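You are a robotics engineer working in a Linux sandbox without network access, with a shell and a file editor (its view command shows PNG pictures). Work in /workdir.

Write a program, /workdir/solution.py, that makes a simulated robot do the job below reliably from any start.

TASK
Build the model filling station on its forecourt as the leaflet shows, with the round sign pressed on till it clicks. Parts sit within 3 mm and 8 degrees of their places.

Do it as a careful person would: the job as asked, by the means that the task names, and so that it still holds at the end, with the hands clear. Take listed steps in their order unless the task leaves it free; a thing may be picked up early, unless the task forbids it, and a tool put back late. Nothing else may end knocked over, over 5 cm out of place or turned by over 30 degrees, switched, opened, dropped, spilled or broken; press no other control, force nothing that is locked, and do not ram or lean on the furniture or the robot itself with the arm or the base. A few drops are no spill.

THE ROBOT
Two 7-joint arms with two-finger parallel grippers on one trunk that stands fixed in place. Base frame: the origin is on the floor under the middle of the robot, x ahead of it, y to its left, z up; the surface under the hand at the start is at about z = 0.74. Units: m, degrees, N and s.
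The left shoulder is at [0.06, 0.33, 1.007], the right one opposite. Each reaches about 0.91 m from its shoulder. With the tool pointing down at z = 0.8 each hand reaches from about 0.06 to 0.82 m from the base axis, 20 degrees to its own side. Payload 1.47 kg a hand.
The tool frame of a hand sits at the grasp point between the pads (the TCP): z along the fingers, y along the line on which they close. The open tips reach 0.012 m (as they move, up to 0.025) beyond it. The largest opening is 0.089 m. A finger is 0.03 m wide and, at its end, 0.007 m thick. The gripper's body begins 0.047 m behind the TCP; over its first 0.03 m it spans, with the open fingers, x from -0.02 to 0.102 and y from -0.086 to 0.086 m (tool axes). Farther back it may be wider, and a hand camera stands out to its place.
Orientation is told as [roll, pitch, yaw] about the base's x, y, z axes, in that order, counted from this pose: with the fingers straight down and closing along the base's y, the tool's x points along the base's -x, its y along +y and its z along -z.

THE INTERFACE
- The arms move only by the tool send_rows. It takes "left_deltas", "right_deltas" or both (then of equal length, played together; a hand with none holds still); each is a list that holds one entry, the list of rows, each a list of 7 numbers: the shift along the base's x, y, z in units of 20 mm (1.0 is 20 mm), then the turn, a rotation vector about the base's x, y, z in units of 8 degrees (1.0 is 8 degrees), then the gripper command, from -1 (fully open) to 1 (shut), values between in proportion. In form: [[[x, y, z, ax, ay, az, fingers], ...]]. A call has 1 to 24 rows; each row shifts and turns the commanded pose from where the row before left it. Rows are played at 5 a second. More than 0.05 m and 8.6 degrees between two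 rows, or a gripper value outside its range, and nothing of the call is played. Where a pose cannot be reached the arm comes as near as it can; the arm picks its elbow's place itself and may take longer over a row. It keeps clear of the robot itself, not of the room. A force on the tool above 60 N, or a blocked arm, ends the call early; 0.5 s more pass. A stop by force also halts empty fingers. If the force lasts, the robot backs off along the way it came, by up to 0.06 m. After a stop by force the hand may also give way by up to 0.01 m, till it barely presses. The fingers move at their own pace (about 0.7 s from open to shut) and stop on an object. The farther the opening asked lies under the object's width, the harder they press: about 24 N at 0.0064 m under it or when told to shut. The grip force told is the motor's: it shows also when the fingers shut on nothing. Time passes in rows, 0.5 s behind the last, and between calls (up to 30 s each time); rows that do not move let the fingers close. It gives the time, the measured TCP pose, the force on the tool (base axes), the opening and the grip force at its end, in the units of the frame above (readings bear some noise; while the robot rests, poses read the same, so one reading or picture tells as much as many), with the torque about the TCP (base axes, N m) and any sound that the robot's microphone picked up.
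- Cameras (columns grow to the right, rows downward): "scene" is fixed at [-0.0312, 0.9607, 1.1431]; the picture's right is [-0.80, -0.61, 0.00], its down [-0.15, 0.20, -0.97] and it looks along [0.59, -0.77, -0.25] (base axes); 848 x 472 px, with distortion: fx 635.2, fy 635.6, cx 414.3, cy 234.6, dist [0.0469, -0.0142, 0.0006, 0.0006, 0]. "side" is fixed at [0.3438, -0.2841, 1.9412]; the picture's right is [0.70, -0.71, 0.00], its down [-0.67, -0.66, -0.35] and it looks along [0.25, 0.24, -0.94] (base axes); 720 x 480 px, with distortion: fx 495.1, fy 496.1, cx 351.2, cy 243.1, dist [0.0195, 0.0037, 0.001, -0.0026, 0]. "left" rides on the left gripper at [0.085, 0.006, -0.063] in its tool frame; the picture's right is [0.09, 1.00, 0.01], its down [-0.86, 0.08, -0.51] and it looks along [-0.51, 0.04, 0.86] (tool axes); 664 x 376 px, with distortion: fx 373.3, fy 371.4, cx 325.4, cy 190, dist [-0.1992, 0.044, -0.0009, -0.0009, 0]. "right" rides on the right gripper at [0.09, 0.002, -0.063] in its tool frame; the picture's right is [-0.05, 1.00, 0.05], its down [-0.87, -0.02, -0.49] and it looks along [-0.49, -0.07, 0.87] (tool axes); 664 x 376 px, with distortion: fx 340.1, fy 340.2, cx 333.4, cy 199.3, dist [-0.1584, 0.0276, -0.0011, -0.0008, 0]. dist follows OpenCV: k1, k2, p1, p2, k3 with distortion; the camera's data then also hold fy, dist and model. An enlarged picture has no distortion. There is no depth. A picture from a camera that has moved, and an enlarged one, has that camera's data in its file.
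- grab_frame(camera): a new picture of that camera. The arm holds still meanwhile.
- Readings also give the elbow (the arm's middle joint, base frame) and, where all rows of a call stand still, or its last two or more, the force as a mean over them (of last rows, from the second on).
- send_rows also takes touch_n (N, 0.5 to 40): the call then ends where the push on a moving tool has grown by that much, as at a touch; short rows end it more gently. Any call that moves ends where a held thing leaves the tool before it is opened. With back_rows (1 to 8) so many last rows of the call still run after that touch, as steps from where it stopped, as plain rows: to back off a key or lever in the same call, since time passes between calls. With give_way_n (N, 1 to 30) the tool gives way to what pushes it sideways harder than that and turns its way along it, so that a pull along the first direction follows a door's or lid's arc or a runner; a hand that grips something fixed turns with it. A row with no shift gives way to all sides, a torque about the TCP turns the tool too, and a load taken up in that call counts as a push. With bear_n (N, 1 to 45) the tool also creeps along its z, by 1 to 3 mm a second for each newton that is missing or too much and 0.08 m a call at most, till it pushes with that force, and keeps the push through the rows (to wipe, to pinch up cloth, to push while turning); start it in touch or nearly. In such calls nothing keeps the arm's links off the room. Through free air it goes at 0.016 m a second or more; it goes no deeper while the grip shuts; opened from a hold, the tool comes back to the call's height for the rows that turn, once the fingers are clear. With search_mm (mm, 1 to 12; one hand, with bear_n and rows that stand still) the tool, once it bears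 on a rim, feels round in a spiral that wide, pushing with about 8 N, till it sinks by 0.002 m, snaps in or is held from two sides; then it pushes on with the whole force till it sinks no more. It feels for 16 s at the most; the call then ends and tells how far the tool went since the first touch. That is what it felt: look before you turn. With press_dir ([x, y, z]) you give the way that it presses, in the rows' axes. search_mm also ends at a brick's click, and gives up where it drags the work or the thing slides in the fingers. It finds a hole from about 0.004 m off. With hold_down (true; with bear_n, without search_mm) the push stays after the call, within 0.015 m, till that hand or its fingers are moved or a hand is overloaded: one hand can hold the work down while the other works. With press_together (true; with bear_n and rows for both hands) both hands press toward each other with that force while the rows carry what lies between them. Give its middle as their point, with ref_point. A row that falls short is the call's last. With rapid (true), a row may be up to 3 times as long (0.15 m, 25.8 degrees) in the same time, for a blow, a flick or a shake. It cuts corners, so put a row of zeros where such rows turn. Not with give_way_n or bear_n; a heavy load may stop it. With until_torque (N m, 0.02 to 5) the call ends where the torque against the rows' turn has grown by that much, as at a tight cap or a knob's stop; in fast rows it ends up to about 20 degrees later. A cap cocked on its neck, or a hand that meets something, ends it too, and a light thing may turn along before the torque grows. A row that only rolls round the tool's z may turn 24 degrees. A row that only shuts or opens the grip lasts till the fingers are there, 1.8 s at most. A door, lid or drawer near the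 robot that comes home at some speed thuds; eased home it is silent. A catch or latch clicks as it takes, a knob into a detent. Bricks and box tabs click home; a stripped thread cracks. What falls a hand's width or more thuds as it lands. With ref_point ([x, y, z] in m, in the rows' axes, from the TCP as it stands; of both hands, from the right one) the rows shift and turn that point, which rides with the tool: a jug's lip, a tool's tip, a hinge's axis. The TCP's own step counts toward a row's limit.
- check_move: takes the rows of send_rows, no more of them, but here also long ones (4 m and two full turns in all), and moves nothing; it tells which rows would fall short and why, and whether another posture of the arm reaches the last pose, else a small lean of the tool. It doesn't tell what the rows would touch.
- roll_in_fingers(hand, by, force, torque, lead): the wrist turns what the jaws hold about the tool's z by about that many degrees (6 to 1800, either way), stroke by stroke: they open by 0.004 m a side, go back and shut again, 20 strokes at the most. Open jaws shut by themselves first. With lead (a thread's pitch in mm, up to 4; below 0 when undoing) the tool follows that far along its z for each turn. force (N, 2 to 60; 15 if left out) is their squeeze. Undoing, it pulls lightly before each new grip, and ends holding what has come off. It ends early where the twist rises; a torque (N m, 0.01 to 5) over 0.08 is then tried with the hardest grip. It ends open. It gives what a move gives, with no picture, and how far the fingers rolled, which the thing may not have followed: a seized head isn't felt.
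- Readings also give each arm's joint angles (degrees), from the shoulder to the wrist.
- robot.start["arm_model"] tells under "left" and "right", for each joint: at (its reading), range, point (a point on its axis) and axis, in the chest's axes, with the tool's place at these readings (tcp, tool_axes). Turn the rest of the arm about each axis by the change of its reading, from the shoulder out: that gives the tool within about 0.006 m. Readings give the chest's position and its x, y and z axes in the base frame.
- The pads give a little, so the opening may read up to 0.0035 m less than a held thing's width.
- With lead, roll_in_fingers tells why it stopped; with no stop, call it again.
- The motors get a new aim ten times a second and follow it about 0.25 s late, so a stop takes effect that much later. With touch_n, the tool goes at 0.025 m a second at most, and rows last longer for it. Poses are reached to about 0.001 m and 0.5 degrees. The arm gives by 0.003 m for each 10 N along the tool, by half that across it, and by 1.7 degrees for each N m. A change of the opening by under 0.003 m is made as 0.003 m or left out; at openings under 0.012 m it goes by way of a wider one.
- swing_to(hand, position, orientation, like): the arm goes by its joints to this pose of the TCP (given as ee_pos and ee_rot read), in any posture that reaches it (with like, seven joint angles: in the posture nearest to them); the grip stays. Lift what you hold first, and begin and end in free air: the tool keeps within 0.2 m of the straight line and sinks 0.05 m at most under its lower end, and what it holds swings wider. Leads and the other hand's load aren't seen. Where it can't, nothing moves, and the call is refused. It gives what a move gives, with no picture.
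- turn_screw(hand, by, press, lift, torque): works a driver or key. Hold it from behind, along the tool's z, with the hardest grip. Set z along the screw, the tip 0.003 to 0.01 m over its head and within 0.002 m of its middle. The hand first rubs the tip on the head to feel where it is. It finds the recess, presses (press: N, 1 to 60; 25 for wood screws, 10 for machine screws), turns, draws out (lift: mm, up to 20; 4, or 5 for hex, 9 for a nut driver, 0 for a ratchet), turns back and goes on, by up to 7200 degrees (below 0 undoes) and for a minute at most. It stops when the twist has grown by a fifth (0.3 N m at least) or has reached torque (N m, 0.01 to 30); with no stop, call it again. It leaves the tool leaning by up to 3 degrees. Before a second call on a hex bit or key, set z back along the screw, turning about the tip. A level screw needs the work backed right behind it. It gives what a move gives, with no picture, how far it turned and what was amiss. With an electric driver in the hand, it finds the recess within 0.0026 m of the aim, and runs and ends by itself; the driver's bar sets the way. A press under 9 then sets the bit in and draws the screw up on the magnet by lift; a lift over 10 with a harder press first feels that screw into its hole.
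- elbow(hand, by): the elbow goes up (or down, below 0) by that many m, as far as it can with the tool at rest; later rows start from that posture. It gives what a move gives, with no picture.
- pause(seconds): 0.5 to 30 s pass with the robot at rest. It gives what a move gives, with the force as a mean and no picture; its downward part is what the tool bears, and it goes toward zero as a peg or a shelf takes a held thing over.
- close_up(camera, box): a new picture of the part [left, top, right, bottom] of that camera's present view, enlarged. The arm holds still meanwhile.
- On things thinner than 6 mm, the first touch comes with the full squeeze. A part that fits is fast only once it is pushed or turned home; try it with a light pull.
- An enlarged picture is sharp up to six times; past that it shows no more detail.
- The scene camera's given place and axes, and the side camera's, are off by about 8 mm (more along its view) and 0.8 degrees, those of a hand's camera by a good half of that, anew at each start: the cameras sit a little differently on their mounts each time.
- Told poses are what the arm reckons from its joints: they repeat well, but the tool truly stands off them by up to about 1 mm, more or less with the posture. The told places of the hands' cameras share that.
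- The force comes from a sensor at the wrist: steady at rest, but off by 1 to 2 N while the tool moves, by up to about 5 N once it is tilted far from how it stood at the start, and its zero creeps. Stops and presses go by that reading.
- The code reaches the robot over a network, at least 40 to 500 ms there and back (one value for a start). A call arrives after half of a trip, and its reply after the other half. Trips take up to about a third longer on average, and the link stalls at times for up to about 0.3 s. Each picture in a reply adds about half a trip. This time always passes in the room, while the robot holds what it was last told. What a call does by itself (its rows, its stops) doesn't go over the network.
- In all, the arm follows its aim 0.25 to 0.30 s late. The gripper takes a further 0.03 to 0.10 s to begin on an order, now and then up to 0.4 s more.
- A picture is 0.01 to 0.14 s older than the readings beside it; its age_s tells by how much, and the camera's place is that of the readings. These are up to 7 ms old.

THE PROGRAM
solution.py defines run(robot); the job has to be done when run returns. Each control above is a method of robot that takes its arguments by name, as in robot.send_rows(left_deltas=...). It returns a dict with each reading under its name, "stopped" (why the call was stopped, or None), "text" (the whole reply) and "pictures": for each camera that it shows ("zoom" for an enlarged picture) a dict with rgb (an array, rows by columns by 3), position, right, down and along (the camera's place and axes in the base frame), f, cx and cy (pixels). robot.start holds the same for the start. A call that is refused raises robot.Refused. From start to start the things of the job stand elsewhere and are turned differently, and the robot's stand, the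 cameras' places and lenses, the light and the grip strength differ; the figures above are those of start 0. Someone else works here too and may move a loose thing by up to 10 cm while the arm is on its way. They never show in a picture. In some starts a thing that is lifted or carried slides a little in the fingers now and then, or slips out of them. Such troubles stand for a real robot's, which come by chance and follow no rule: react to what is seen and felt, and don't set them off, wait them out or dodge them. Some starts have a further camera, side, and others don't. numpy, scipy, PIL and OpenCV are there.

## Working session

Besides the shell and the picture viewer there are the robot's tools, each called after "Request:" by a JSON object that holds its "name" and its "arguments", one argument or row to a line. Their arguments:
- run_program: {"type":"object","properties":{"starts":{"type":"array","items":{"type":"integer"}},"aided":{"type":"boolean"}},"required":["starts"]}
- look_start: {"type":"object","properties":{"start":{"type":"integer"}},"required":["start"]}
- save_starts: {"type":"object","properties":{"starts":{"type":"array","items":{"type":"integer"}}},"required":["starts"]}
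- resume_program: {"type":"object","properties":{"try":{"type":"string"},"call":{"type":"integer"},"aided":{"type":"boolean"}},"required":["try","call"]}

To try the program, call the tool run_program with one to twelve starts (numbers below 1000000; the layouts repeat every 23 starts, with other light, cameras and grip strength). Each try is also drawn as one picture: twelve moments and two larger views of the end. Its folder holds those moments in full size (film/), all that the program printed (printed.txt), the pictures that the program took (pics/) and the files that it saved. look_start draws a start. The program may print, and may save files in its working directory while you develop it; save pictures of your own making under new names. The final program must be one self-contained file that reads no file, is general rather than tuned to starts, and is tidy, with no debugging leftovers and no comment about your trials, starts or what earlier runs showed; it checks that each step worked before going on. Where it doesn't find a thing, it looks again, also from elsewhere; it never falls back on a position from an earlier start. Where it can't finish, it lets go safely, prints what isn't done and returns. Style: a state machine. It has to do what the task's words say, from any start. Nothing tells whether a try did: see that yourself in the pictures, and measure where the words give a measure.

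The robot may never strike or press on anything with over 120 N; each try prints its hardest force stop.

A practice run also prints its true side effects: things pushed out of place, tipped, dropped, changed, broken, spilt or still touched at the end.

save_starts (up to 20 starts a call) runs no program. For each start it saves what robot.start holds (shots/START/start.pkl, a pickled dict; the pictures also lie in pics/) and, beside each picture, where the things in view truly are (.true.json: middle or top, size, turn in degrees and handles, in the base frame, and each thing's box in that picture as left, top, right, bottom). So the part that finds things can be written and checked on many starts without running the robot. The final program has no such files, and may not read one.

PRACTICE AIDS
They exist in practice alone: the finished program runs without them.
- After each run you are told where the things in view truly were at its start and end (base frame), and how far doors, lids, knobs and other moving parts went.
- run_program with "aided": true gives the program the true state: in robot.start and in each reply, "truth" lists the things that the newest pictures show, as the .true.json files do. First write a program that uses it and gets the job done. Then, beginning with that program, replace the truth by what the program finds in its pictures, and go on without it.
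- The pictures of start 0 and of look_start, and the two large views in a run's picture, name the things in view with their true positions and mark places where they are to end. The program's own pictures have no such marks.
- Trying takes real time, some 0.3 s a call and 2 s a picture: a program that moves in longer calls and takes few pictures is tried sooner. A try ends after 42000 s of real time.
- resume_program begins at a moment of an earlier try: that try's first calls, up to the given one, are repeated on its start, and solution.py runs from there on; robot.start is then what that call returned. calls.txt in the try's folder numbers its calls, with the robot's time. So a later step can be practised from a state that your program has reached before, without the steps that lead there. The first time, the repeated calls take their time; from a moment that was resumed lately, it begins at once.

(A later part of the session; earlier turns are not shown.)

```bash
cd /workdir && cat src/c_vision.py src/d_arm.py
```

```text
# ---------------------------------------------------------------------------- vision

RANDOM = np.random.default_rng(0)


def camera_pose(picture):
    return frame(picture["position"], [picture["right"], picture["down"], picture["along"]])


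def features(rgb):
    """For each pixel: how well it fits each colour, then the doubled direction of its edge."""
    def within(value, low, high, soft):
        return np.clip(np.minimum(value - low, high - value) / soft + 0.5, 0, 1)

    hue, saturation, brightness = cv2.split(cv2.cvtColor(rgb / 255, cv2.COLOR_RGB2HSV))
    layers = [within((hue - middle + 180) % 360 - 180, -spread, spread, 10)
              * within(saturation, *saturations, 0.16) * within(brightness, *brightnesses, 0.12)
              for middle, spread, saturations, brightnesses in COLOURS.values()]
    smooth = np.sqrt(cv2.GaussianBlur(rgb, (0, 0), 0.7) + 10)
    across, down = (cv2.Sobel(smooth, -1, *order, scale=1 / 8) for order in ((1, 0), (0, 1)))
    strength = (across ** 2 + down ** 2).sum(-1) + 0.08
    for doubled in (down ** 2 - across ** 2, -2 * across * down):
        layers.append(cv2.GaussianBlur(doubled.sum(-1) / strength, (0, 0), 1.5))
    return cv2.GaussianBlur(np.stack(layers, axis=-1), (0, 0), 0.6)


class View:
    """A picture from a hand's camera of things at about this depth."""

    def __init__(self, picture, arm, depth):
        self.arm, self.told = arm, camera_pose(picture)
        self.focal, self.centre = picture["f"], np.array([picture["cx"], picture["cy"]])
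        self.rgb = picture["rgb"]
        rgb = np.float32(self.rgb * arm.gains)
        self.size = np.array(rgb.shape[1::-1])
        self.image = cv2.GaussianBlur(255 * (rgb / 255) ** 1.6, (0, 0), 0.8)
        self.hand = arm.tool @ finger_boxes(arm.width)
        self.shrink = min(1.0, depth / self.focal / 0.6)
        self.features = features(cv2.resize(rgb, None, fx=self.shrink, fy=self.shrink,
                                            interpolation=cv2.INTER_AREA))
        self.free = np.zeros(self.features.shape[:2], np.uint8)
        self.free[1:-1, 1:-1] = 1
        for piece in carry(inv(self.camera) @ self.hand, CUBE):
            if piece[:, 2].min() > 15:
                cv2.fillConvexPoly(self.free, cv2.convexHull(np.int32(self.pixels(piece) * self.shrink)), 0)

    @property
    def camera(self):
        return self.told @ self.arm.correction

    def pixels(self, seen):
        """Where points given in the camera's frame lie in the picture."""
        return seen[..., :2] * (self.focal / np.maximum(seen[..., 2:], 1)) + self.centre

    def cells(self, seen):
        """Row and column of the features at these points; outside the picture, of its rim."""
        cell = ((self.pixels(seen) + 0.5) * self.shrink).astype(np.int32)
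        return cell[..., 1].clip(0, self.free.shape[0] - 1), cell[..., 0].clip(0, self.free.shape[1] - 1)

    def facing(self, poses, marks):
        """The marks' points in the camera's frame, and which of them face it."""
        relative = (inv(self.camera) @ poses).astype(np.float32)
        seen = carry(relative, marks[:, 0].astype(np.float32))
        eye = -(origin(relative)[..., None, :] @ relative[..., :3, :3])[..., 0, :]
        heights = [eye @ marks[:, k].T - (marks[:, 0] * marks[:, k]).sum(1) for k in (1, len(marks[0]) // 2)]
        return relative, seen, np.maximum(*heights) > 0.15 * seen[..., 2]

    def unhidden(self, shape, place, marks, others):
        blockers = np.concatenate([place @ shape.solids @ np.diag([0.97, 0.97, 0.97, 1]), others, self.hand])
        return ~hidden(origin(self.camera), carry(place, marks[:, 0] + 0.3 * marks[:, 1]), blockers)


def colour_share(views, points, colours):
    """For each point, the mean fit of the views to one of the colours, and how many views show it."""
    fit, count = 0, 0
    for view in views:
        cell = view.cells(carry(inv(view.camera), points))
        fit = fit + view.free[cell] * view.features[cell][:, colours].max(1)
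        count = count + view.free[cell]
    return fit / np.maximum(count, 1), count


def likeness(shape, poses, views, others=None, count=None):
    """How well the shape in each pose fits the views in colour and edges, from 0 to about 1.

    With other boxes given, the poses lie near the first, and what is hidden there is left out.
    """
    spots, edges = shape.spots[:count], shape.edges[:count]
    colour, colour_weight, edge, edge_weight = np.zeros((4, len(poses)))
    for view in views:
        _, seen, shown = view.facing(poses, spots)
        cell = view.cells(seen)
        shown = shown * view.free[cell] * shape.weights[:count]
        if others is not None:
            shown *= view.unhidden(shape, poses[0], spots, others)
        colour += (shown * view.features[(*cell, shape.channels[:count])]).sum(1)
        colour_weight += shown.sum(1)

        relative, seen, shown = view.facing(poses, edges)
        cell = view.cells(seen)
        shown = shown * view.free[cell]
        if others is not None:
            shown *= view.unhidden(shape, poses[0], edges, others)
        along = rotate(relative, edges[:, 3].astype(np.float32))
        a, b = (along[..., k] * seen[..., 2] - seen[..., k] * along[..., 2] for k in (0, 1))
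        agreement = view.features[(*cell, -2)] * (a * a - b * b) + view.features[(*cell, -1)] * 2 * a * b
        edge += (shown * agreement / (a * a + b * b + 100)).sum(1)
        edge_weight += shown.sum(1)
    colour /= colour_weight + 0.03 * shape.weights[:count].sum()
    return colour ** 1.5 * (0.1 + 1.4 * edge / (edge_weight + 0.05 * len(edges)))


def varied(place, steps, pivot):
    """The place shifted along the pivot's axes and turned about them."""
    return pivot @ pose(steps[..., :3], steps[..., 3:]) @ inv(pivot) @ place


def match_edges(shape, place, view, reach, others):
    """Points of the shape's edges, each with the plane through the camera and the edge seen near it."""
    relative, seen, shown = view.facing(place, shape.edges)
    pixels = view.pixels(seen)
    shown &= ((pixels > 5) & (pixels < view.size - 5)).all(1) & view.unhidden(shape, place, shape.edges, others)
    if not shown.any():
        return np.zeros((2, 0, 3))
    edges, seen, pixels = shape.edges[shown], seen[shown], pixels[shown]
    along = unit(view.pixels(seen + rotate(relative, edges[:, 3])) - pixels)
    across = along[:, ::-1] * [-1, 1]
    span = np.maximum(2.0, reach * view.focal / seen[:, 2:])
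    offsets = np.arange(-np.ceil(span.max()) - 1.5, np.ceil(span.max()) + 2, 0.5)
    profiles = np.mean([
        cv2.remap(view.image, np.float32((pixels + slide * along)[:, None] + offsets[:, None] * across[:, None]),
                  None, cv2.INTER_LINEAR, borderMode=cv2.BORDER_REPLICATE) for slide in (-2, 0, 2)], axis=0)
    slope = norm(profiles[:, 2:] - profiles[:, :-2], axis=2)
    before, here, after, offsets = slope[:, :-2], slope[:, 1:-1], slope[:, 2:], offsets[2:-2]
    peaks = (here >= after) & (here > before) & (here > 2.5) & (np.abs(offsets) < span)
    best = np.arange(len(edges)), (peaks * np.sqrt(here) * np.exp(-(offsets / span) ** 2)).argmax(1)
    offset = offsets[best[1]] + (before - after)[best] / np.minimum(4 * (before + after - 2 * here)[best], -1e-6)
    planes = np.c_[across, (((view.centre - pixels) * across).sum(1) - offset) / view.focal]
    return np.array([edges[:, 0], unit(planes)])[:, peaks[best]]


def misfits(place, cameras, matches):
    return np.concatenate([(carry(inv(camera) @ place, points) * planes).sum(1)
                           for camera, (points, planes) in zip(cameras, matches)])


def least_errors(errors, unknowns, slack, tolerance):
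    """Robust least squares for unknowns that should stay within their slack of zero."""
    stiffness = 1 / np.square(slack)
    for _ in range(4):
        error = errors(unknowns)
        slopes = np.array([errors(unknowns + nudge) - error for nudge in 1e-3 * np.eye(len(slack))]) / 1e-3
        weighted = slopes * 1000 / (len(error) + 30) / (1 + (error / tolerance) ** 2)
        unknowns = unknowns - np.linalg.solve(weighted @ slopes.T + np.diag(stiffness),
                                              weighted @ error + stiffness * unknowns)
    return unknowns


def locate(shape, guess, views, slack, others, pivot=None):
    """How well the shape fits the views within about the slack of the guess, and where.

    Ever smaller random steps find its colours, then its edges are laid on those in the pictures.
    """
    pivot = pose(carry(guess, shape.middle)[0]) if pivot is None else pivot
    step, cameras = np.zeros(6), [view.camera for view in views]
    for scale in (1, 0.7, 0.5, 0.35, 0.25, 0.17, 0.12):
        steps = step + RANDOM.normal(size=(160, 6)) * slack * RANDOM.integers(0, 3, (160, 6)) * scale / 2
        steps[0] = step
        scores = likeness(shape, varied(guess, steps, pivot), views, others, 200)
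        step = steps[np.argmax(scores / (1 + 0.005 * np.square(steps / slack).sum(1)))]
    for reach in (2.0, 1.2, 0.7, 0.5):
        matches = [match_edges(shape, varied(guess, step, pivot), view, reach, others) for view in views]
        step = least_errors(lambda step: misfits(varied(guess, step, pivot), cameras, matches),
                            step, slack, 0.35 * reach)
    place = varied(guess, step, pivot)
    return likeness(shape, place[None], views, others)[0], place


def reconcile(items, views):
    """Places of several things that fit all views at once, if only the first camera is where it is told to be.

    Each item is a shape, a close guess at its place, its slack, what may hide it and its pivot.
    """
    shapes, guesses, slacks, blockers, pivots = zip(*items)
    count, later = len(items), len(views) - 1
    starts = np.array([*guesses, *(view.camera for view in views[1:])])
    pivots = np.array([*pivots, *later * [pivots[0]]])
    slack = np.concatenate([*slacks, later * [1.5, 1.5, 1.5, 0.3, 0.3, 0.3]])

    def moved(steps):
        poses = varied(starts, steps.reshape(-1, 6), pivots)
        return poses[:count], [views[0].camera, *poses[count:]]

    def errors(steps):
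        places, cameras = moved(steps)
        return np.concatenate([misfits(place, cameras, found) for place, found in zip(places, matches)])

    steps = np.zeros(len(slack))
    for reach in (1.5, 1.0, 0.7, 0.5):
        places, cameras = moved(steps)
        matches = [[match_edges(shape, view.camera @ inv(camera) @ place, view, reach, others)
                    for view, camera in zip(views, cameras)] for shape, place, others in zip(shapes, places, blockers)]
        steps = least_errors(errors, steps, slack, 0.35 * reach)
    return moved(steps)[0]


def sightings(shape, place, views, others):
    """How many of the views would show a good part of the shape."""
    count = 0
    for view in views:
        _, seen, facing = view.facing(place, shape.spots)
        shown = facing * view.free[view.cells(seen)] * view.unhidden(shape, place, shape.spots, others)
        count += shown @ shape.weights > 0.4 * (facing @ shape.weights)
    return count


def likeliest(shape, poses, views, count, keep):
    """Indices of the poses that fit best, judged by so many of the shape's marks."""
    scores = np.zeros(len(poses))
    shown = np.transpose([view.free[view.cells(carry(inv(view.camera) @ poses, shape.middle))][:, 0] for view in views])
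    kinds = shown @ 2 ** np.arange(len(views))
    for kind in set(kinds) - {0}:
        alike = np.nonzero(kinds == kind)[0]
        for batch in np.array_split(alike, len(alike) * count // 60000 + 1):
            scores[batch] = likeness(shape, poses[batch], list(itertools.compress(views, shown[batch[0]])), count=count)
    return np.argsort(-scores)[:keep]


def layings(shape, up, views, ground, others, pitch):
    """Poses of the shape at rest on the ground points, where its middle part fits the views."""
    rest = shape.resting(up)
    marks, upward = carry(rest, shape.spots[:, 0]), rotate(rest, shape.spots[:, 1])[:, 2] > 0.3
    top = np.argmin(np.where(upward, norm(marks - 100 * Z, axis=1), np.inf))
    palette = [CHANNEL["bright"] if channel == CHANNEL["white"] else channel for channel in set(shape.channels[upward])]
    share, count = colour_share(views, ground + marks[top, 2] * Z, palette)
    ground = ground[(share > 0.25) & (count >= min(2, len(views)))]
    ground = ground[clearance(pose(ground + marks[top, 2] * Z)[:, None], others, 1.0) > 0]
    period = 360 / len(shape.twins) if abs(up[2]) == 1 else 360
    coarse = (pose(ground)[:, None] @ spin(Z, np.arange(0, period, 30))).reshape(-1, 4, 4)
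    coarse = coarse[likeliest(shape.core(rest), coarse @ rest, views, 14, 1500)]
    fine = int(np.ceil(norm(carry(rest, shape.corners)[:, :2], axis=1).max() / 3 / pitch))
    return (coarse[:, None] @ spin(Z, np.linspace(-15, 15, 2 * fine + 1)[1::2]) @ rest).reshape(-1, 4, 4)


def search(shape, views, ground, ups, others, pitch=3.0):
    """The few likeliest places of the shape, resting with one of these sides up on the ground points."""
    trials = np.concatenate([layings(shape, up, views, ground, others, pitch) for up in ups])
    for count, keep in ((30, 2000), (150, 1200)):
        trials = trials[likeliest(shape, trials, views, count, keep)]
    trials = trials[clearance(trials[:, None] @ shape.solids, others, 1.0) > -4]
    places = []
    while len(trials) and len(places) < 5:
        places.append(trials[0])
        distance = norm(carry(trials, shape.middle) - carry(trials[0], shape.middle), axis=-1)[:, 0]
        angle = apart(trials[:, None], trials[0] @ shape.twins)[1].min(1)
        trials = trials[(distance > 4 * pitch) | (angle > 40)]
    return places


# ---------------------------------------------------------------------------- the arms

DOWN = spin(Y, 180)
WIDE_OPEN = 89.0
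ROOM = 16.0  # kept to everything while an arm swings


def fingertip(width):
    """How far the fingertips reach beyond the TCP at this opening."""
    return np.sqrt(55.0 ** 2 - (width / 2 - 9) ** 2) - 30


def finger_boxes(width):
    """Pad, backing, pivot and outer links of both fingers, in the tool frame."""
    pieces = [(15, (0, 7), (-40, 0)), (8, (7, 14), (-40, -9)), (14, (0, 18), (-55, -40)),
              (8, (16, 34), (-70, -49)), (7, (30, 54 - width / 8), (-86, -60))]
    return np.array([box(x, side * (width / 2 + np.array(out)), fingertip(width) + np.array(back))
                     for side in (-1, 1) for x, out, back in pieces])


class Arm:
    """One arm with its gripper and camera: its kinematics, its readings and its calls."""

    def __init__(self, robot, side):
        self.robot, self.side = robot, side
        start = robot.start
        model = start["arm_model"][side]
        chest = frame(start["chest position"], start["chest axes"])
        self.pivots = carry(chest, 1000 * np.array(model["point"]))
        self.axes = unit(rotate(chest, np.array(model["axis"])))
        self.model_joints = np.array(model["at"])
        self.model_tool = chest @ frame(model["tcp"], model["tool_axes"])
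        self.limits = np.array(model["range"]) + [7, -7]
        self.limits[3, 0], self.limits[5, 0] = 32, 15  # short of a straight elbow or wrist
        self.shoulder = self.pivots[0]
        self.home = pose([330, 1.3 * self.shoulder[1], 1150]) @ spin(X, 180)
        self.command, self.heard_click = -1.0, False
        self.load = NO_BOXES  # what it holds, in the tool frame
        self.read(start)
        self.optics = start["pictures"][side]
        self.told_mount = inv(self.tool) @ camera_pose(self.optics)
        self.correction = BASE  # from the camera's told pose to its true one
        self.gains = np.ones(3)  # for its white balance
        self.shell = np.array([
            box(24, 52, (-80, -46)), box(33, 50, (-125, -80)), box(38, 38, (-160, -125)),
            box(46, 46, (-285, -160)), box((-57, -33), 17, (-119, -80)),
            self.told_mount @ box(16, 16, (-32, 0)),
            pose([58, 0, -105], -35 * Y) @ box(30, 9, 6)])
        forearm = unit(self.pivots[4] - self.pivots[3]) @ self.axes[4] * self.axes[4]
        self.links = [(2, self.link(self.pivots[1], self.pivots[2], 68)),
                      (3, self.link(self.pivots[3], self.pivots[4] - 250 * unit(forearm), 75)),
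                      (4, self.link(self.pivots[4] - 250 * unit(forearm), self.pivots[4], 58))]

    @staticmethod
    def link(a, b, radius):
        along = unit(b - a)
        return (pose((a + b) / 2, unit(np.cross(Z, along)) * np.degrees(np.arccos(along[2])))
                @ box(radius, radius, norm(b - a) / 2 + 0.8 * radius))

    @property
    def mount(self):
        return self.told_mount @ self.correction

    def read(self, reply):
        attitude = Rotation.from_euler("xyz", reply[self.side + "_ee_rot"], degrees=True)
        self.tool = pose(1000 * np.array(reply[self.side + "_ee_pos"]),
                         attitude.as_rotvec(degrees=True)) @ DOWN
        self.joints = np.array(reply[self.side + "_joint angles"])
        self.force = np.array(reply[self.side + "_force"])
        self.width = 1000 * reply[self.side + "_grip_width"]
        self.stopped = reply["stopped"]
        self.heard_click |= bool(re.search(r"heard:.*(click|snap)", reply["text"]))

    def chain(self, joints):
        """How far each link (n, 7, 4, 4) has moved from where the model has it."""
        turns = pose(self.pivots, (joints - self.model_joints)[..., None] * self.axes) @ pose(-self.pivots)
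        return np.stack(list(itertools.accumulate(np.swapaxes(turns, 0, 1), np.matmul)), axis=1)

    def forward(self, joints):
        return self.chain(joints)[:, -1] @ self.model_tool

    def solve(self, tools, roll=0.0):
        """Joint angles with the elbow up for tool poses (n, 4, 4), and whether they reach them.

        The last joint stays within half a turn of the given roll.
        """
        wrist = origin(tools) - 250 * tools[:, :3, 2] - self.shoulder
        joints = np.tile([0.0, 15, 0, 85, 0, 70, 0], (len(tools), 1))
        joints[:, 0] = np.degrees(np.arctan2(wrist[:, 1], wrist[:, 0])) * np.sign(self.axes[0, 2])
        weight = np.array([1, 1, 1, 5, 5, 5.0])
        miss = np.full(len(tools), np.inf)
        for _ in range(25):
            busy = np.nonzero(miss > 0.3)[0]
            if not len(busy):
                break
            links = self.chain(joints[busy])
            reached = links[:, -1] @ self.model_tool
            error = step_between(reached, tools[busy]) * weight
            miss[busy] = norm(error, axis=1)
            axes = rotate(links, self.axes[:, None])[:, :, 0]
            levers = origin(reached)[:, None] - carry(links, self.pivots[:, None])[:, :, 0]
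            slopes = np.concatenate([np.radians(np.cross(axes, levers)), axes], axis=2) * weight
            slopes[:, 2] = 0
            normal = np.swapaxes(slopes, 1, 2) @ slopes + 0.02 * np.eye(6)
            change = (slopes @ np.linalg.solve(normal, error[..., None]))[..., 0]
            moved = joints[busy] + np.clip(change, [-25] * 6 + [-180], [25] * 6 + [180])
            joints[busy, :6] = np.clip(moved[:, :6], *self.limits[:6].T)
            joints[busy, 6] = (moved[:, 6] - roll + 180) % 360 - 180 + roll
        most_roll = np.where(joints[:, 5] > 105, 135, self.limits[6, 1])  # else the camera meets the forearm
        return joints, (miss < 1) & (np.abs(joints[:, 6]) < most_roll)

    def hand(self, width):
        return np.concatenate([finger_boxes(width), self.shell])

    def body(self, tools, joints, riding):
        """Boxes (n, k, 4, 4) of the arm's links and of what rides on the tool."""
        links = self.chain(joints)
        arm = np.stack([links[:, index] @ piece for index, piece in self.links], axis=1)
        return np.concatenate([tools[:, None] @ riding, arm], axis=1)

    @property
    def riding(self):
        return np.concatenate([self.hand(self.width), self.load])

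    @property
    def boxes(self):
        return self.body(self.tool[None], self.joints[None], self.riding)[0]

    def follow(self, tools, **options):
        """Sends the tool through the poses; tells whether it went without a stop."""
        tools = np.concatenate([self.tool[None], tools])
        steps = step_between(tools[:-1], tools[1:]) / [20, 20, 20, 8, 8, 8]
        rows = np.c_[steps, np.full(len(steps), self.command)]
        for batch in np.array_split(rows, -(-len(rows) // 24)):
            self.read(self.robot.send_rows(**{self.side + "_deltas": [batch.tolist()]}, **options))
            if self.stopped:
                return False
        return True

    def move(self, tool, stride=25.0, swing=7.0, **options):
        return self.follow(line(self.tool, tool, stride, swing), **options)

    def settle(self, goal, within, point=(0, 0, 0)):
        """Shifts the tool till this point of it is where the goal has it, in spite of sticking joints."""
        for _ in range(4):
            error = (carry(goal, point) - carry(self.tool, point))[0]
            if norm(error) > within:
                self.move(pose(0.8 * error) @ self.tool)

    def grip(self, width):
        self.command = float(np.clip(1 - 2 * width / WIDE_OPEN, -1, 1))
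        self.follow(self.tool[None])

    def swing(self, goal):
        """Goes to these joint angles along a straight line in joint space, in short stages."""
        stages = int(np.abs((goal - self.joints) / [1, 1, 1, 1, 1, 1, 2]).max() / 55) + 1
        for joints in np.linspace(self.joints, goal, stages + 1)[1:]:
            tool = self.forward(joints[None])[0]
            attitude = Rotation.from_matrix((tool @ DOWN)[:3, :3]).as_euler("xyz", degrees=True)
            self.read(self.robot.swing_to(hand=self.side, position=(origin(tool) / 1000).tolist(),
                                          orientation=attitude.tolist(), like=joints.tolist()))
            if self.stopped:
                raise Trouble(self.stopped)

    def unfold(self):
        """Goes home, into the elbow-up posture that all plans assume."""
        goal = self.solve(self.home[None])[0][0]
        for _ in range(4):
            if np.abs(goal - self.joints).max() > 12:
                try:
                    self.swing(goal)
                except self.robot.Refused:
                    self.move(self.tool @ spin(Z, -np.clip(self.joints[6], -60, 60)))

    def drive(self, route):
        if route is None:
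            raise Trouble(f"the {self.side} hand has no free way")
        out, across, back = route
        if len(out) > 1 and not self.follow(out):
            raise Trouble(self.stopped)
        for joints in across:
            try:
                self.swing(joints)
            except self.robot.Refused:
                self.follow(self.path(np.array([self.joints, joints]), 28)[0])
        if len(back) > 1 and not self.follow(back, touch_n=6):
            raise Trouble(self.stopped)
        self.settle(back[-1], 4)
        if max(apart(self.tool, back[-1])) > 5:
            raise Trouble(f"the {self.side} hand fell short")

    def passes(self, tools, riding, obstacles):
        """Whether the tool can go through these neighbouring poses without touching anything."""
        joints, reached = self.solve(tools)
        return (reached.all() and np.ptp(joints[:, 6]) < 90
                and clearance(self.body(tools, joints, riding), obstacles, 5.0).min() > 1.2)

    def path(self, stops, stride):
        """Tool poses and joint angles along straight lines in joint space through the stops."""
        joints = [stops[:1]]
        for a, b in zip(stops, stops[1:]):
            tools = self.forward(np.linspace(a, b, 9))
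            distance, angle = apart(tools[:-1], tools[1:])
            count = int(8 * max(distance.max() / stride, angle.max() / 7)) + 1
            joints.append(np.linspace(a, b, count + 1)[1:])
        joints = np.concatenate(joints)
        return self.forward(joints), joints

    def route(self, goal, riding, obstacles, start=None):
        """A way to the goal clear of the obstacles, or None: poses out, joint angles across, poses in."""
        ends = np.array([self.tool if start is None else start, goal])
        first = self.solve(ends[:1], self.joints[6] if start is None else 0)[0][0]
        (last,), (reached,) = self.solve(ends[1:])
        gaps = clearance(self.body(ends, np.array([first, last]), riding), obstacles)

        def free(stops, easing):
            """Whether the way has room; with easing, it may be as tight as the ends are, near them."""
            tools, joints = self.path(stops, 14)
            distances = norm(origin(tools)[:, None] - origin(ends), axis=-1)
            needed = (gaps - 0.3 * np.abs(gaps) - 0.5 + 0.05 * distances).min(1).clip(max=ROOM) if easing else ROOM
            return (clearance(self.body(tools, joints, riding), obstacles, ROOM + 1) > needed).all()

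        def escapes(end, joints, courses):
            for shifts in courses:
                stops = [joints]
                for stop, fine in zip(*self.solve(pose(shifts) @ end, joints[6])):
                    if not (fine and free([stops[-1], stop], True)):
                        break
                    stops = stops + [stop]
                    if free([stop], False):
                        yield stops

        def ways_out(end, joints, gap):
            """Ways into free air: straight ones, or else bent ones."""
            inward, aside, back = unit((self.shoulder - origin(end)) * [1, 1, 0]), end[:3, 1], -end[:3, 2]
            directions = [Z, back, Z + 0.5 * inward, 0.7 * (back + aside), 0.7 * (back - aside)]
            straight = [np.outer([35, 80, 140, 220], direction) for direction in directions]
            bent = [sidestep + np.outer([0, 50, 110, 180], direction) for direction in directions[:3]
                    for sidestep in (25 * (back + aside), 25 * (back - aside), 70 * back)]
            ways = [[joints]] * bool(gap > ROOM) + list(escapes(end, joints, straight))
            return ways or list(escapes(end, joints, bent))

        if not reached:
            return None
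        pairs = itertools.product(ways_out(ends[0], first, gaps[0]), ways_out(goal, last, gaps[1]))
        pairs = sorted(pairs, key=lambda pair: len(pair[0] + pair[1]))
        for between, (out, back) in itertools.product(([], list(self.solve(self.home[None])[0])), pairs):
            if free([out[-1], *between, back[-1]], False):
                return self.path(out, 14)[0], [*between, back[-1]], self.path(back[::-1], 14)[0]
        return None

    def picture(self, points, enlarged=False):
        """A view without distortion of these points, enlarged to them or as wide as it goes."""
        height, width = self.optics["rgb"].shape[:2]
        low, high = np.zeros(2), np.array([width, height], float)
        seen = carry(inv(self.tool @ self.told_mount), points)
        if enlarged:
            rays = np.clip(seen / np.maximum(seen[:, 2:], 10), [-1.3, -0.9, 1], [1.3, 0.9, 1])
            lens = np.array([[self.optics["f"], 0, self.optics["cx"]],
                             [0, self.optics.get("fy", self.optics["f"]), self.optics["cy"]], Z])
            pixels = cv2.projectPoints(rays, 0 * Z, 0 * Z, lens, self.optics.get("dist"))[0][:, 0]
            half = np.clip(np.ptp(pixels, axis=0) / 2, 30, high / 2)
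            middle = np.clip((pixels.min(0) + pixels.max(0)) / 2, half, high - half)
            low, high = middle - half, middle + half
        reply = self.robot.close_up(camera=self.side, box=[int(edge) for edge in (*low, *high)])
        return View(reply["pictures"]["zoom"], self, norm(seen.mean(0)))
```

```bash
cd /workdir && cat src/a_geometry.py src/b_shapes.py
```

```text
"""Builds the model filling station on its forecourt, in the order of the leaflet.

Lengths are in mm and angles in degrees.  A pose is a 4x4 matrix, and a box is the 4x4
matrix that maps the cube [-1, 1]^3 onto it.  Most functions also take stacks of them.
"""
import contextlib
import copy
import itertools
import re
from dataclasses import dataclass, replace

import cv2
import numpy as np
from numpy.linalg import inv, norm
from scipy.spatial.transform import Rotation


class Trouble(Exception):
    """A step did not work out."""


# ---------------------------------------------------------------------------- geometry

X, Y, Z = np.eye(3)
CUBE = np.array(list(itertools.product((-1.0, 1.0), repeat=3)))
BASE = np.eye(4)
NO_BOXES = np.zeros((0, 4, 4))


def unit(vectors):
    return vectors / np.maximum(norm(vectors, axis=-1, keepdims=True), 1e-9)


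def pose(at=(0, 0, 0), turn=(0, 0, 0)):
    """The pose with this position and rotation vector."""
    at, turn = np.broadcast_arrays(np.asarray(at, float), np.asarray(turn, float))
    rotation = Rotation.from_rotvec(np.radians(turn).reshape(-1, 3)).as_matrix()
    result = np.tile(np.eye(4), at.shape[:-1] + (1, 1))
    result[..., :3, :3] = rotation.reshape(at.shape + (3,))
    result[..., :3, 3] = at
    return result


def spin(axis, angles):
    return pose(turn=np.multiply.outer(angles, axis))


def frame(metres, axes):
    """The pose that a reading gives as a position and three axes."""
    return pose(1000 * np.array(metres),
                Rotation.from_matrix(np.transpose(axes)).as_rotvec(degrees=True))


def levelled(place):
    return pose(origin(place), Z * np.degrees(np.arctan2(place[1, 0], place[0, 0])))


def angle_between(a, b):
    return np.degrees(np.arccos(np.clip((a * b).sum(-1), -1, 1)))


def origin(poses):
    return poses[..., :3, 3]


def turn_of(poses):
    turns = Rotation.from_matrix(poses[..., :3, :3].reshape(-1, 3, 3)).as_rotvec(degrees=True)
    return turns.reshape(poses.shape[:-2] + (3,))


def rotate(poses, vectors):
    return vectors @ np.swapaxes(poses[..., :3, :3], -1, -2)


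def carry(poses, points):
    """Where points (n, 3) given in these poses lie outside them."""
    return rotate(poses, np.atleast_2d(points)) + origin(poses)[..., None, :]


def step_between(a, b):
    """Shift and turn, in the outer axes, from pose a to pose b."""
    return np.concatenate([origin(b) - origin(a), turn_of(b @ inv(a))], axis=-1)


def stepped(poses, steps):
    """The poses shifted, and turned about their own origins, in the outer axes."""
    steps = np.asarray(steps, float)
    return pose(origin(poses) + steps[..., :3], steps[..., 3:]) @ pose(-origin(poses)) @ poses


def apart(a, b):
    """Distance and angle between poses."""
    step = step_between(a, b)
    return norm(step[..., :3], axis=-1), norm(step[..., 3:], axis=-1)


def line(a, b, stride=25.0, swing=7.0):
    """Evenly spaced poses from a (left out) to b."""
    distance, angle = apart(a, b)
    count = int(max(distance / stride, angle / swing)) + 1
    return stepped(a, np.outer(np.arange(1, count + 1) / count, step_between(a, b)))


def lattice(xs, ys, zs):
    return np.stack(np.meshgrid(xs, ys, zs), axis=-1).reshape(-1, 3).astype(float)


def box(x, y, z):
    """The box with these (low, high) bounds; a single number stands for (-it, it)."""
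    low, high = np.transpose([bound if np.ndim(bound) else (-bound, bound) for bound in (x, y, z)])
    return pose((low + high) / 2) @ np.diag([*np.abs(high - low) / 2, 1])


def grown(boxes, margin):
    size = norm(boxes[..., :3, :3], axis=-2)
    return boxes * np.concatenate([1 + margin / size, np.ones_like(size[..., :1])], axis=-1)[..., None, :]


def inside(points, boxes):
    """Which of the points lie in one of the boxes."""
    return (np.abs(carry(inv(boxes), points)).max(-1) < 1).any(0)


def corners(boxes):
    return carry(boxes, CUBE).reshape(boxes.shape[:-3] + (-1, 3))


def clearance(bodies, obstacles, most=30.0):
    """Least gap between each body (n, k, 4, 4) and the obstacles (m, 4, 4), by separating axes."""
    result = np.full(len(bodies), most)
    if not len(bodies) or not len(obstacles):
        return result
    size = norm(obstacles[:, :3, :3], axis=1)
    into = inv(obstacles / np.c_[size, np.ones(len(size))][:, None])
    centres = np.einsum("mij,nkj->nkmi", into[:, :3], bodies[..., 3], optimize=True)
    radius = norm(bodies[..., :3, :3], axis=(-2, -1))
    n, k, m = np.nonzero((np.abs(centres) - size).max(-1) - radius[..., None] < most)
    sides = np.swapaxes(into[m, :3, :3] @ bodies[n, k, :3, :3], 1, 2)
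    crossed = np.cross(sides[:, :, None], np.eye(3)).reshape(-1, 9, 3)
    axes = unit(np.concatenate([np.broadcast_to(np.eye(3), sides.shape), sides, crossed], axis=1))
    gaps = (np.abs(axes @ centres[n, k, m, :, None])[..., 0]
            - np.abs(axes @ np.swapaxes(sides, 1, 2)).sum(-1) - (np.abs(axes) @ size[m, :, None])[..., 0])
    np.minimum.at(result, n, np.where(norm(axes, axis=-1) > 0.5, gaps, -np.inf).max(-1))
    return result


def hidden(eye, points, boxes):
    """Which points have one of the boxes between them and the eye."""
    into = inv(boxes)
    begin = carry(into, eye[None])
    along = carry(into, points + unit(eye - points)) - begin + 1e-12
    near, far = (-1 - begin) / along, (1 - begin) / along
    enter, leave = np.minimum(near, far).max(-1), np.maximum(near, far).min(-1)
    return ((enter < leave) & (enter < 1) & (enter > 0)).any(0)


# ---------------------------------------------------------------------------- the kit

# Hue, hue spread, range of saturation, range of brightness.
COLOURS = {
    "white": (0, 999, (-1, 0.26), (0.30, 2)),
    "bright": (0, 999, (-1, 0.26), (0.56, 2)),
    "grey": (0, 999, (-1, 0.36), (0.10, 0.62)),
    "steel": (0, 999, (-1, 0.46), (0.08, 0.66)),
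    "dark": (0, 999, (-1, 2), (-1, 0.40)),
    "red": (2, 24, (0.32, 2), (0.12, 2)),
    "yellow": (51, 18, (0.26, 2), (0.22, 2)),
    "green": (144, 34, (0.40, 2), (0.08, 2)),
    "grass": (82, 24, (0.33, 2), (0.20, 2)),
    "blue": (214, 24, (0.22, 2), (0.12, 2)),
    "wood": (33, 15, (0.26, 0.75), (0.25, 2)),
    "table": (135, 55, (0.07, 0.55), (0.10, 2)),
}
CHANNEL = {name: index for index, name in enumerate(COLOURS)}


class Shape:
    """What a thing looks like, what room it takes and where it can be held.

    Its origin is the middle of its foot, with z up as it stands in the finished model.
    """

    def __init__(self, name, period=180, ups=(Z,), usual=1, play=0.5):
        self.name = name
        self.ups, self.usual = ups, usual  # the sides that can be uppermost at rest; the first so many often are
        self.play = play  # how far askew it can sit between the pads
        self.twins = spin(Z, np.arange(0, 360, period))  # turns that leave it looking the same
        self.solids = NO_BOXES
        self.edges = np.zeros((0, 4, 3))  # point, normal of one face, of the other, direction
        self.spots = np.zeros((0, 2, 3))  # point, normal
        self.channels = np.zeros(0, int)
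        self.weights = np.zeros(0)
        self.holds = []  # (pose with y along the line of closing, width)

    def solid(self, piece):
        self.solids = np.concatenate([self.solids, piece[None]])

    def edge(self, a, b, normal, other_normal):
        count = int(np.clip(norm(b - a) / 2.5, 3, 20))
        rest = np.broadcast_to([normal, other_normal, unit(b - a)], (count, 3, 3))
        points = np.linspace(a, b, count + 2)[1:-1, None]
        self.edges = np.concatenate([self.edges, np.concatenate([points, rest], axis=1)])

    def outline(self, points, normal, closed=True):
        points, normal = np.array(points, float), unit(np.array(normal, float))
        for a, b in list(zip(points, np.roll(points, -1, axis=0)))[:None if closed else -1]:
            self.edge(a, b, normal, normal)

    def dots(self, points, normals, colour, weight=1.0):
        spots = np.stack(np.broadcast_arrays(points, unit(np.array(normals, float))), axis=1)
        self.spots = np.concatenate([self.spots, spots])
        self.channels = np.r_[self.channels, [CHANNEL[colour]] * len(spots)]
        self.weights = np.r_[self.weights, [weight / len(spots)] * len(spots)]

    def patch(self, piece, faces, colour, weight=1.0, outlined=True):
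        """Colours these faces of a box, over whatever colour was there."""
        covered = np.abs(carry(inv(piece), self.spots[:, 0])).max(1, initial=0) < 1.01
        covered &= (self.spots[:, 1] @ np.transpose(faces)).max(1, initial=0) > 0.9
        self.spots, self.channels, self.weights = (
            table[~covered] for table in (self.spots, self.channels, self.weights))
        for normal in faces:
            u, v = np.roll(normal, 1), np.roll(normal, 2)
            counts = [int(np.clip(norm(rotate(piece, side)) / 3, 1, 5)) for side in (u, v)]
            grid = [normal + a * u + b * v
                    for a, b in itertools.product(*[np.linspace(-1, 1, 2 * n + 1)[1::2] for n in counts])]
            self.dots(carry(piece, np.array(grid)), normal, colour, weight)
            if outlined:
                self.outline(carry(piece, normal + np.array([u + v, u - v, -u - v, v - u])), normal)

    def block(self, piece, colour, weight=1.0):
        self.solid(piece)
        self.patch(piece, [X, -X, Y, -Y, Z, -Z], colour, weight, outlined=False)
        for along, a, b in itertools.product((X, Y, Z), (-1, 1), (-1, 1)):
            u, v = a * np.roll(along, 1), b * np.roll(along, 2)
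            self.edge(*carry(piece, np.array([u + v - along, u + v + along])), u, v)

    def hold(self, axis, width, *points):
        closing = pose(turn=unit(np.cross(Y, axis)) * np.degrees(np.arccos(axis[1])))
        self.holds += [(pose(point) @ closing, width) for point in points]

    def join(self, other, place, marked=True):
        """Takes in another shape that stands at this place, with or without its marks."""
        def moved(marks):
            return rotate(place, marks) + np.outer(np.arange(marks.shape[1]) == 0, origin(place))

        self.solids = np.concatenate([self.solids, place @ other.solids])
        if marked:
            self.edges = np.concatenate([self.edges, moved(other.edges)])
            self.spots = np.concatenate([self.spots, moved(other.spots)])
            self.channels = np.r_[self.channels, other.channels]
            self.weights = np.r_[self.weights, 0.1 * other.weights]

    def finished(self):
        """Shuffles the marks, so that the first few of them stand for all."""
        order = np.random.default_rng(0).permutation
        self.edges = self.edges[order(len(self.edges))]
        mixed = order(len(self.spots))
        self.spots, self.channels, self.weights = self.spots[mixed], self.channels[mixed], self.weights[mixed]
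        self.corners = corners(self.solids)
        self.middle = (self.corners.min(0) + self.corners.max(0)) / 2
        self.radius = norm(self.corners - self.middle, axis=1).max()
        return self

    def core(self, rest):
        """A copy whose first marks are those that a turn about the upright moves least, in this pose."""
        def order(marks):
            downward = rotate(rest, marks[:, 1:3])[..., 2].max(1) < -0.5
            return np.argsort(norm(carry(rest, marks[:, 0])[:, :2], axis=1).clip(14) + 999 * downward, kind="stable")

        core, first = copy.copy(self), order(self.spots)
        core.spots, core.channels, core.weights = self.spots[first], self.channels[first], self.weights[first]
        core.edges = self.edges[order(self.edges)]
        return core

    def resting(self, up):
        """Its pose on a level surface through the origin, with this direction of it upward."""
        axis = unit(np.cross(up, Z)) if abs(up[2]) < 1 else X
        turned = spin(axis, np.degrees(np.arccos(up[2]))) @ pose(-self.middle)
        return pose(-Z * carry(turned, self.corners)[:, 2].min()) @ turned


def wall(name, half, period=180):
    shape = Shape(name, period, ups=(Z, Y, X, -Z) + (-Y, -X) * (period == 360))
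    shape.block(box(half, 4, (0, 76)), "white")
    shape.patch(box(half, 4, (62, 67)), [Y, -Y], "red", 1.5)
    shape.patch(box(half, 4, (62, 67)), [X, -X], "red", 0.3, outlined=False)
    shape.hold(Y, 8, (0, 0, 70))
    if half < 40:
        shape.hold(X, 2 * half, (0, 0, 68), (0, 0, 40))
    else:
        shape.hold(Y, 8, (-28, 0, 70), (28, 0, 70), (-49, 0, 50), (49, 0, 50))
        shape.hold(Z, 76, (-30, 0, 38), (0, 0, 38), (30, 0, 38))
    return shape


def short_wall():
    return wall("short wall", 17.6).finished()


def back_wall():
    shape = wall("long wall", 55)
    shape.patch(box(9.5, 4, (43, 55)), [Y, -Y], "dark", 0.7)
    return shape.finished()


def shop_front():
    shape = wall("shop front", 55, period=360)
    for piece, colour in ((box((-46, 6.5), 4, (24.5, 55.3)), "dark"), (box((20, 42.5), 4, (11.3, 55.3)), "red")):
        shape.patch(piece, [-Y], colour, 0.7)
        shape.patch(pose(-2 * origin(piece) * X) @ piece, [Y], "white", 0.7, outlined=False)
    shape.patch(box(9.5, 4, (43, 55)), [Y], "white", 1.0, outlined=False)
    return shape.finished()


def roof():
    shape = Shape("roof", ups=(Z, -Z, Y))
    shape.block(box(58.6, 28.1, (4.2, 11.3)), "red", 0.5)
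    shape.patch(box(55.05, 24.75, (4.2, 12.3)), [Z], "grey")
    shape.dots([(x, y, 12) for x in (-50, -25, 0, 25, 50) for y in (-26.5, 26.5)]
               + [(x, y, 12) for x in (-57, 57) for y in (-15, 0, 15)], Z, "red")
    shape.block(box(8.7, 6.6, (12.3, 18.3)), "white", 0.1)
    shape.solid(box(46.5, 17.3, (0, 4.2)))
    shape.patch(box(46.5, 17.3, (4, 11)), [-Z], "white")
    shape.hold(Y, 57, (0, 0, 8.5), (-28, 0, 8.5), (28, 0, 8.5))
    return shape.finished()


def pump(colour):
    shape = Shape(colour + " pump", ups=(Z, Y, X))
    shape.block(box(10, 7, (0, 46)), colour)
    shape.patch(box(7.1, 7, (29.3, 42)), [Y, -Y], "white", 0.3)
    shape.solid(box(6.5, 4.5, (46, 59)))
    shape.patch(box(5, 4, (49, 58.5)), [Y, -Y, Z], "white", 0.5, outlined=False)
    shape.hold(Y, 14, (0, 0, 40))
    shape.hold(X, 20, (0, 0, 40))
    return shape.finished()


def column():
    shape = Shape("column", period=90, ups=(Z, Y))
    shape.block(box(6, 6, (0, 96)), "white")
    shape.patch(box(6, 6, (15, 33)), [X, -X, Y, -Y], "red", 0.7)
    shape.block(box(3.5, 3.5, (96, 100.5)), "white", 0.1)
    for axis in (X, Y):
        shape.hold(axis, 12, (0, 0, 90), (0, 0, 74), (0, 0, 56))
    return shape.finished()


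def canopy():
    shape = Shape("canopy", ups=(Z, -Z, Y))
    shape.block(box(78, 27, (0, 12)), "white")
    shape.patch(box(76, 27, (2, 10)), [Y, -Y], "red", 0.4, outlined=False)
    for x in (-60, 60):
        shape.patch(box((x - 3.8, x + 3.8), 3.8, (0, 1)), [-Z], "grey", 0.3)
    shape.hold(Y, 54, (0, 0, 8.5), (-30, 0, 8.5), (30, 0, 8.5))
    return shape.finished()


def pole():
    shape = Shape("pole", ups=(Z, Y, X))
    shape.block(box(6, 4, (0, 94)), "steel")
    shape.block(box(4, 2.3, (94, 99.5)), "steel", 0.1)
    for axis, width in ((X, 12), (Y, 8)):
        shape.hold(axis, width, (0, 0, 88), (0, 0, 72), (0, 0, 54))
    return shape.finished()


def sign():
    shape = Shape("sign", ups=(Y, Z), usual=2, play=4)
    shape.block(box(10, 7, (0, 11)), "yellow", 0.5)
    disc = pose(31 * Z)
    spokes = rotate(spin(Y, np.arange(0, 360, 22.5)), X)
    for angle in (0, 45, 90, 135):
        shape.solid(disc @ spin(Y, angle) @ box(21, 5.15, 8.7))
    shape.dots(carry(disc, 22 * spokes), spokes, "yellow")
    for side in (Y, -Y):
        face = pose(5.15 * side) @ disc
        shape.dots(carry(face, 18.5 * spokes), side, "red")
        shape.dots(carry(face, 14.5 * spokes[np.abs(spokes[:, 2]) > 0.6]), side, "white", 0.5)
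        for radius, outer in ((22, spokes), (17, side + 0 * spokes)):
            ring = [carry(face, radius * spokes), side + 0 * spokes, outer, np.cross(spokes, Y)]
            shape.edges = np.concatenate([shape.edges] + 2 * [np.stack(ring, axis=1)])
    shape.hold(Y, 10.3, (0, 0, 36))
    for spoke in spokes[[0, 1, 2, -1, -2]]:
        shape.hold(spoke, 44, (0, 0, 31))
    return shape.finished()


def taxi():
    shape = Shape("taxi", period=360, ups=(Z, Y, -Y), play=2)
    for piece in (box(58, 18.5, (5, 16.5)), box(47, 20.3, (5, 20)), box(41, 20.8, (0, 15)),
                  box((-30, 16), 16.8, (20, 25.5)), box((-26, 11), 15.5, (25.5, 32)), box((-10, -4), 7, (32, 35.7))):
        shape.solid(piece)
    for x, z in (((-52, -36), 20.5), ((-24, -13), 32), ((-1, 9), 32), ((23, 36), 21), ((38, 53), 19.5)):
        shape.patch(box(x, 14, (z - 1, z)), [Z], "yellow", 0.3, outlined=False)
    shape.patch(box((-10.2, -4.1), 7, (34.7, 35.7)), [Z], "white", 0.3)
    shape.patch(box(20, 20.8, (7, 16)), [Y, -Y], "yellow", 0.7, outlined=False)
    for side in (1, -1):
        flank = np.array([1, side, 1])
        shape.outline(flank * [(56.8, 0, 16.9), (56.8, 17.4, 16), (47.3, 19.5, 18.8), (33, 19.8, 19.6), (-34, 19.8, 19.9),
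                               (-46.7, 19.6, 19.5), (-56.8, 17.5, 17.9), (-56.8, 0, 18.9)], Z, closed=False)
        for foot, head, pillar in ((-32.1, -23, -3.6), (20.2, 9.6, -1.5)):
            shape.outline(flank * [(foot, 18.1, 20.3), (pillar, 18, 20.1), (pillar, 15.4, 31), (head, 15.5, 31.3)],
                          flank * [0, 1, 0.2])
        shape.dots(flank * [(x, 16.8, 25.5) for x in (-23, -15, -8, 3, 10)], flank * [0, 1, 0.2], "dark", 0.5)
        arch = np.array([(-9.6, 20, 4.6), (-6, 20.5, 14.8), (0, 21, 17.9), (6, 20.5, 14.8), (9.6, 20, 4.6)])
        shape.outline(flank * np.concatenate([arch - 34 * X, arch + 34 * X]), side * Y, closed=False)
        for head, foot in ((10.7, 20.1), (-26, -33.1)):
            normal = (np.sign(head), 0, 0.8)
            shape.outline(flank * [(head, 0, 31.6), (head, 14, 30.8), (foot, 16.6, 21.2), (foot, 0, 21.3)], normal, False)
            shape.dots(flank * [((head + foot) / 2, y, 26.3) for y in (3, 9)], normal, "dark", 0.2)
        shape.dots(flank * [(57.1, 4, 13.5)], X, "dark", 0.1)
        shape.dots(flank * [(-57.3, 12, 15)], -X, "red", 0.1)
    shape.hold(Y, 42.2, *[(x, 0, 14) for x in (-40, -20, 0, 20, 40)])
    return shape.finished()


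def forecourt():
    def level(x, y, half_x, half_y, z):
        return box((x - half_x, x + half_x), (y - half_y, y + half_y), (z - 1, z))

    shape = Shape("forecourt", period=360)
    shape.block(box(150, 95, (-16, 0)), "white", 0.05)
    shape.patch(box(150, 95, (-1, 0)), [Z], "white", outlined=False)
    shape.patch(level(-68, 57, 75, 31, 0.4), [Z], "grass")
    shape.patch(level(-40, -66, 43.5, 22.7, 0), [Z], "grey", 0.2)
    shape.solid(level(-40, -12, 78, 14, 4) @ np.diag([1, 1, 7, 1]) @ pose(-0.86 * Z))
    for rim in ((82, 58, 55.3, 26.3, 0), (82, 58, 46.7, 17.7, 0), (118, -62, 6.3, 4.3, 0),
                (-100, -12, 6.3, 6.3, 4), (20, -12, 6.3, 6.3, 4),
                (-60, -12, 10.3, 7.3, 4), (-20, -12, 10.3, 7.3, 4)):
        shape.outline(carry(level(*rim), np.array([Z + X + Y, Z + X - Y, Z - X - Y, Z - X + Y])), Z)
    return shape.finished()


def leaflet():
    shape, sheet = Shape("leaflet", period=360), Shape("sheet")
    sheet.dots(lattice(np.arange(-200, 201, 25), [0], np.arange(10, 300, 25)), -Y, "bright", 10)
    sheet.outline([(-210, 0, 300), (-210, 0, 150), (-210, 0, 70), (-210, 0, 0),
                   (210, 0, 0), (210, 0, 70), (210, 0, 150), (210, 0, 300)], -Y, closed=False)
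    sheet.solid(box(214, (0, 12), (0, 304)))
    shape.join(sheet, spin(X, -27))
    shape.solid(box(214, (65, 195), (0, 110)))
    return shape.finished()


@dataclass(eq=False)
class Step:
    """A step of the leaflet: the part, its pose on the forecourt, and how it goes in."""
    shape: Shape
    goal: np.ndarray
    depth: float  # of its seat
    lead: tuple = (0, 0)  # the corner of its foot that is leaned into a tight socket first
    proud: float = 2.2  # how far over its place it may come to rest and still be let go
    clicks: bool = False

    @property
    def side(self):
        return np.array([*self.lead, 0.0])

    @property
    def corner(self):
        return self.side * np.diag(self.shape.solids[0])[:3]

    def entering(self, outward, height, lean=1.0):
        """Its pose over the goal, leaned toward the leading corner and shifted that way."""
        tilt = lean * self.side * np.minimum(4, np.degrees(1 / np.diag(self.shape.solids[0])[:3]))
        return pose(self.corner + outward * self.side + height * Z, np.cross(Z, tilt)) @ pose(-self.corner)


SHORT_WALL, COLUMN = short_wall(), column()
STEPS = [
    Step(SHORT_WALL, pose((31, 58, -10), 90 * Z), 10, (0, 1)),
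    Step(SHORT_WALL, pose((133, 58, -10), 90 * Z), 10, (0, -1)),
    Step(back_wall(), pose((82, 80, -10)), 10, (1, 1)),
    Step(shop_front(), pose((82, 36, -10)), 10, (1, -1)),
    Step(roof(), pose((82, 58, 62)), 4),
    Step(pump("red"), pose((-60, -12, -4)), 8, (-1, -1)),
    Step(pump("green"), pose((-20, -12, -4)), 8, (1, -1)),
    Step(COLUMN, pose((-100, -12, -10)), 14, (-1, -1)),
    Step(COLUMN, pose((20, -12, -10)), 14, (1, -1)),
    Step(canopy(), pose((-40, -12, 86)), 5),
    Step(pole(), pose((118, -62, -12)), 12, (1, -1)),
    Step(sign(), pose((118, -62, 82)), 6, proud=4, clicks=True),
    Step(taxi(), pose((-40, -66, -2)), 2, proud=4),
]
```

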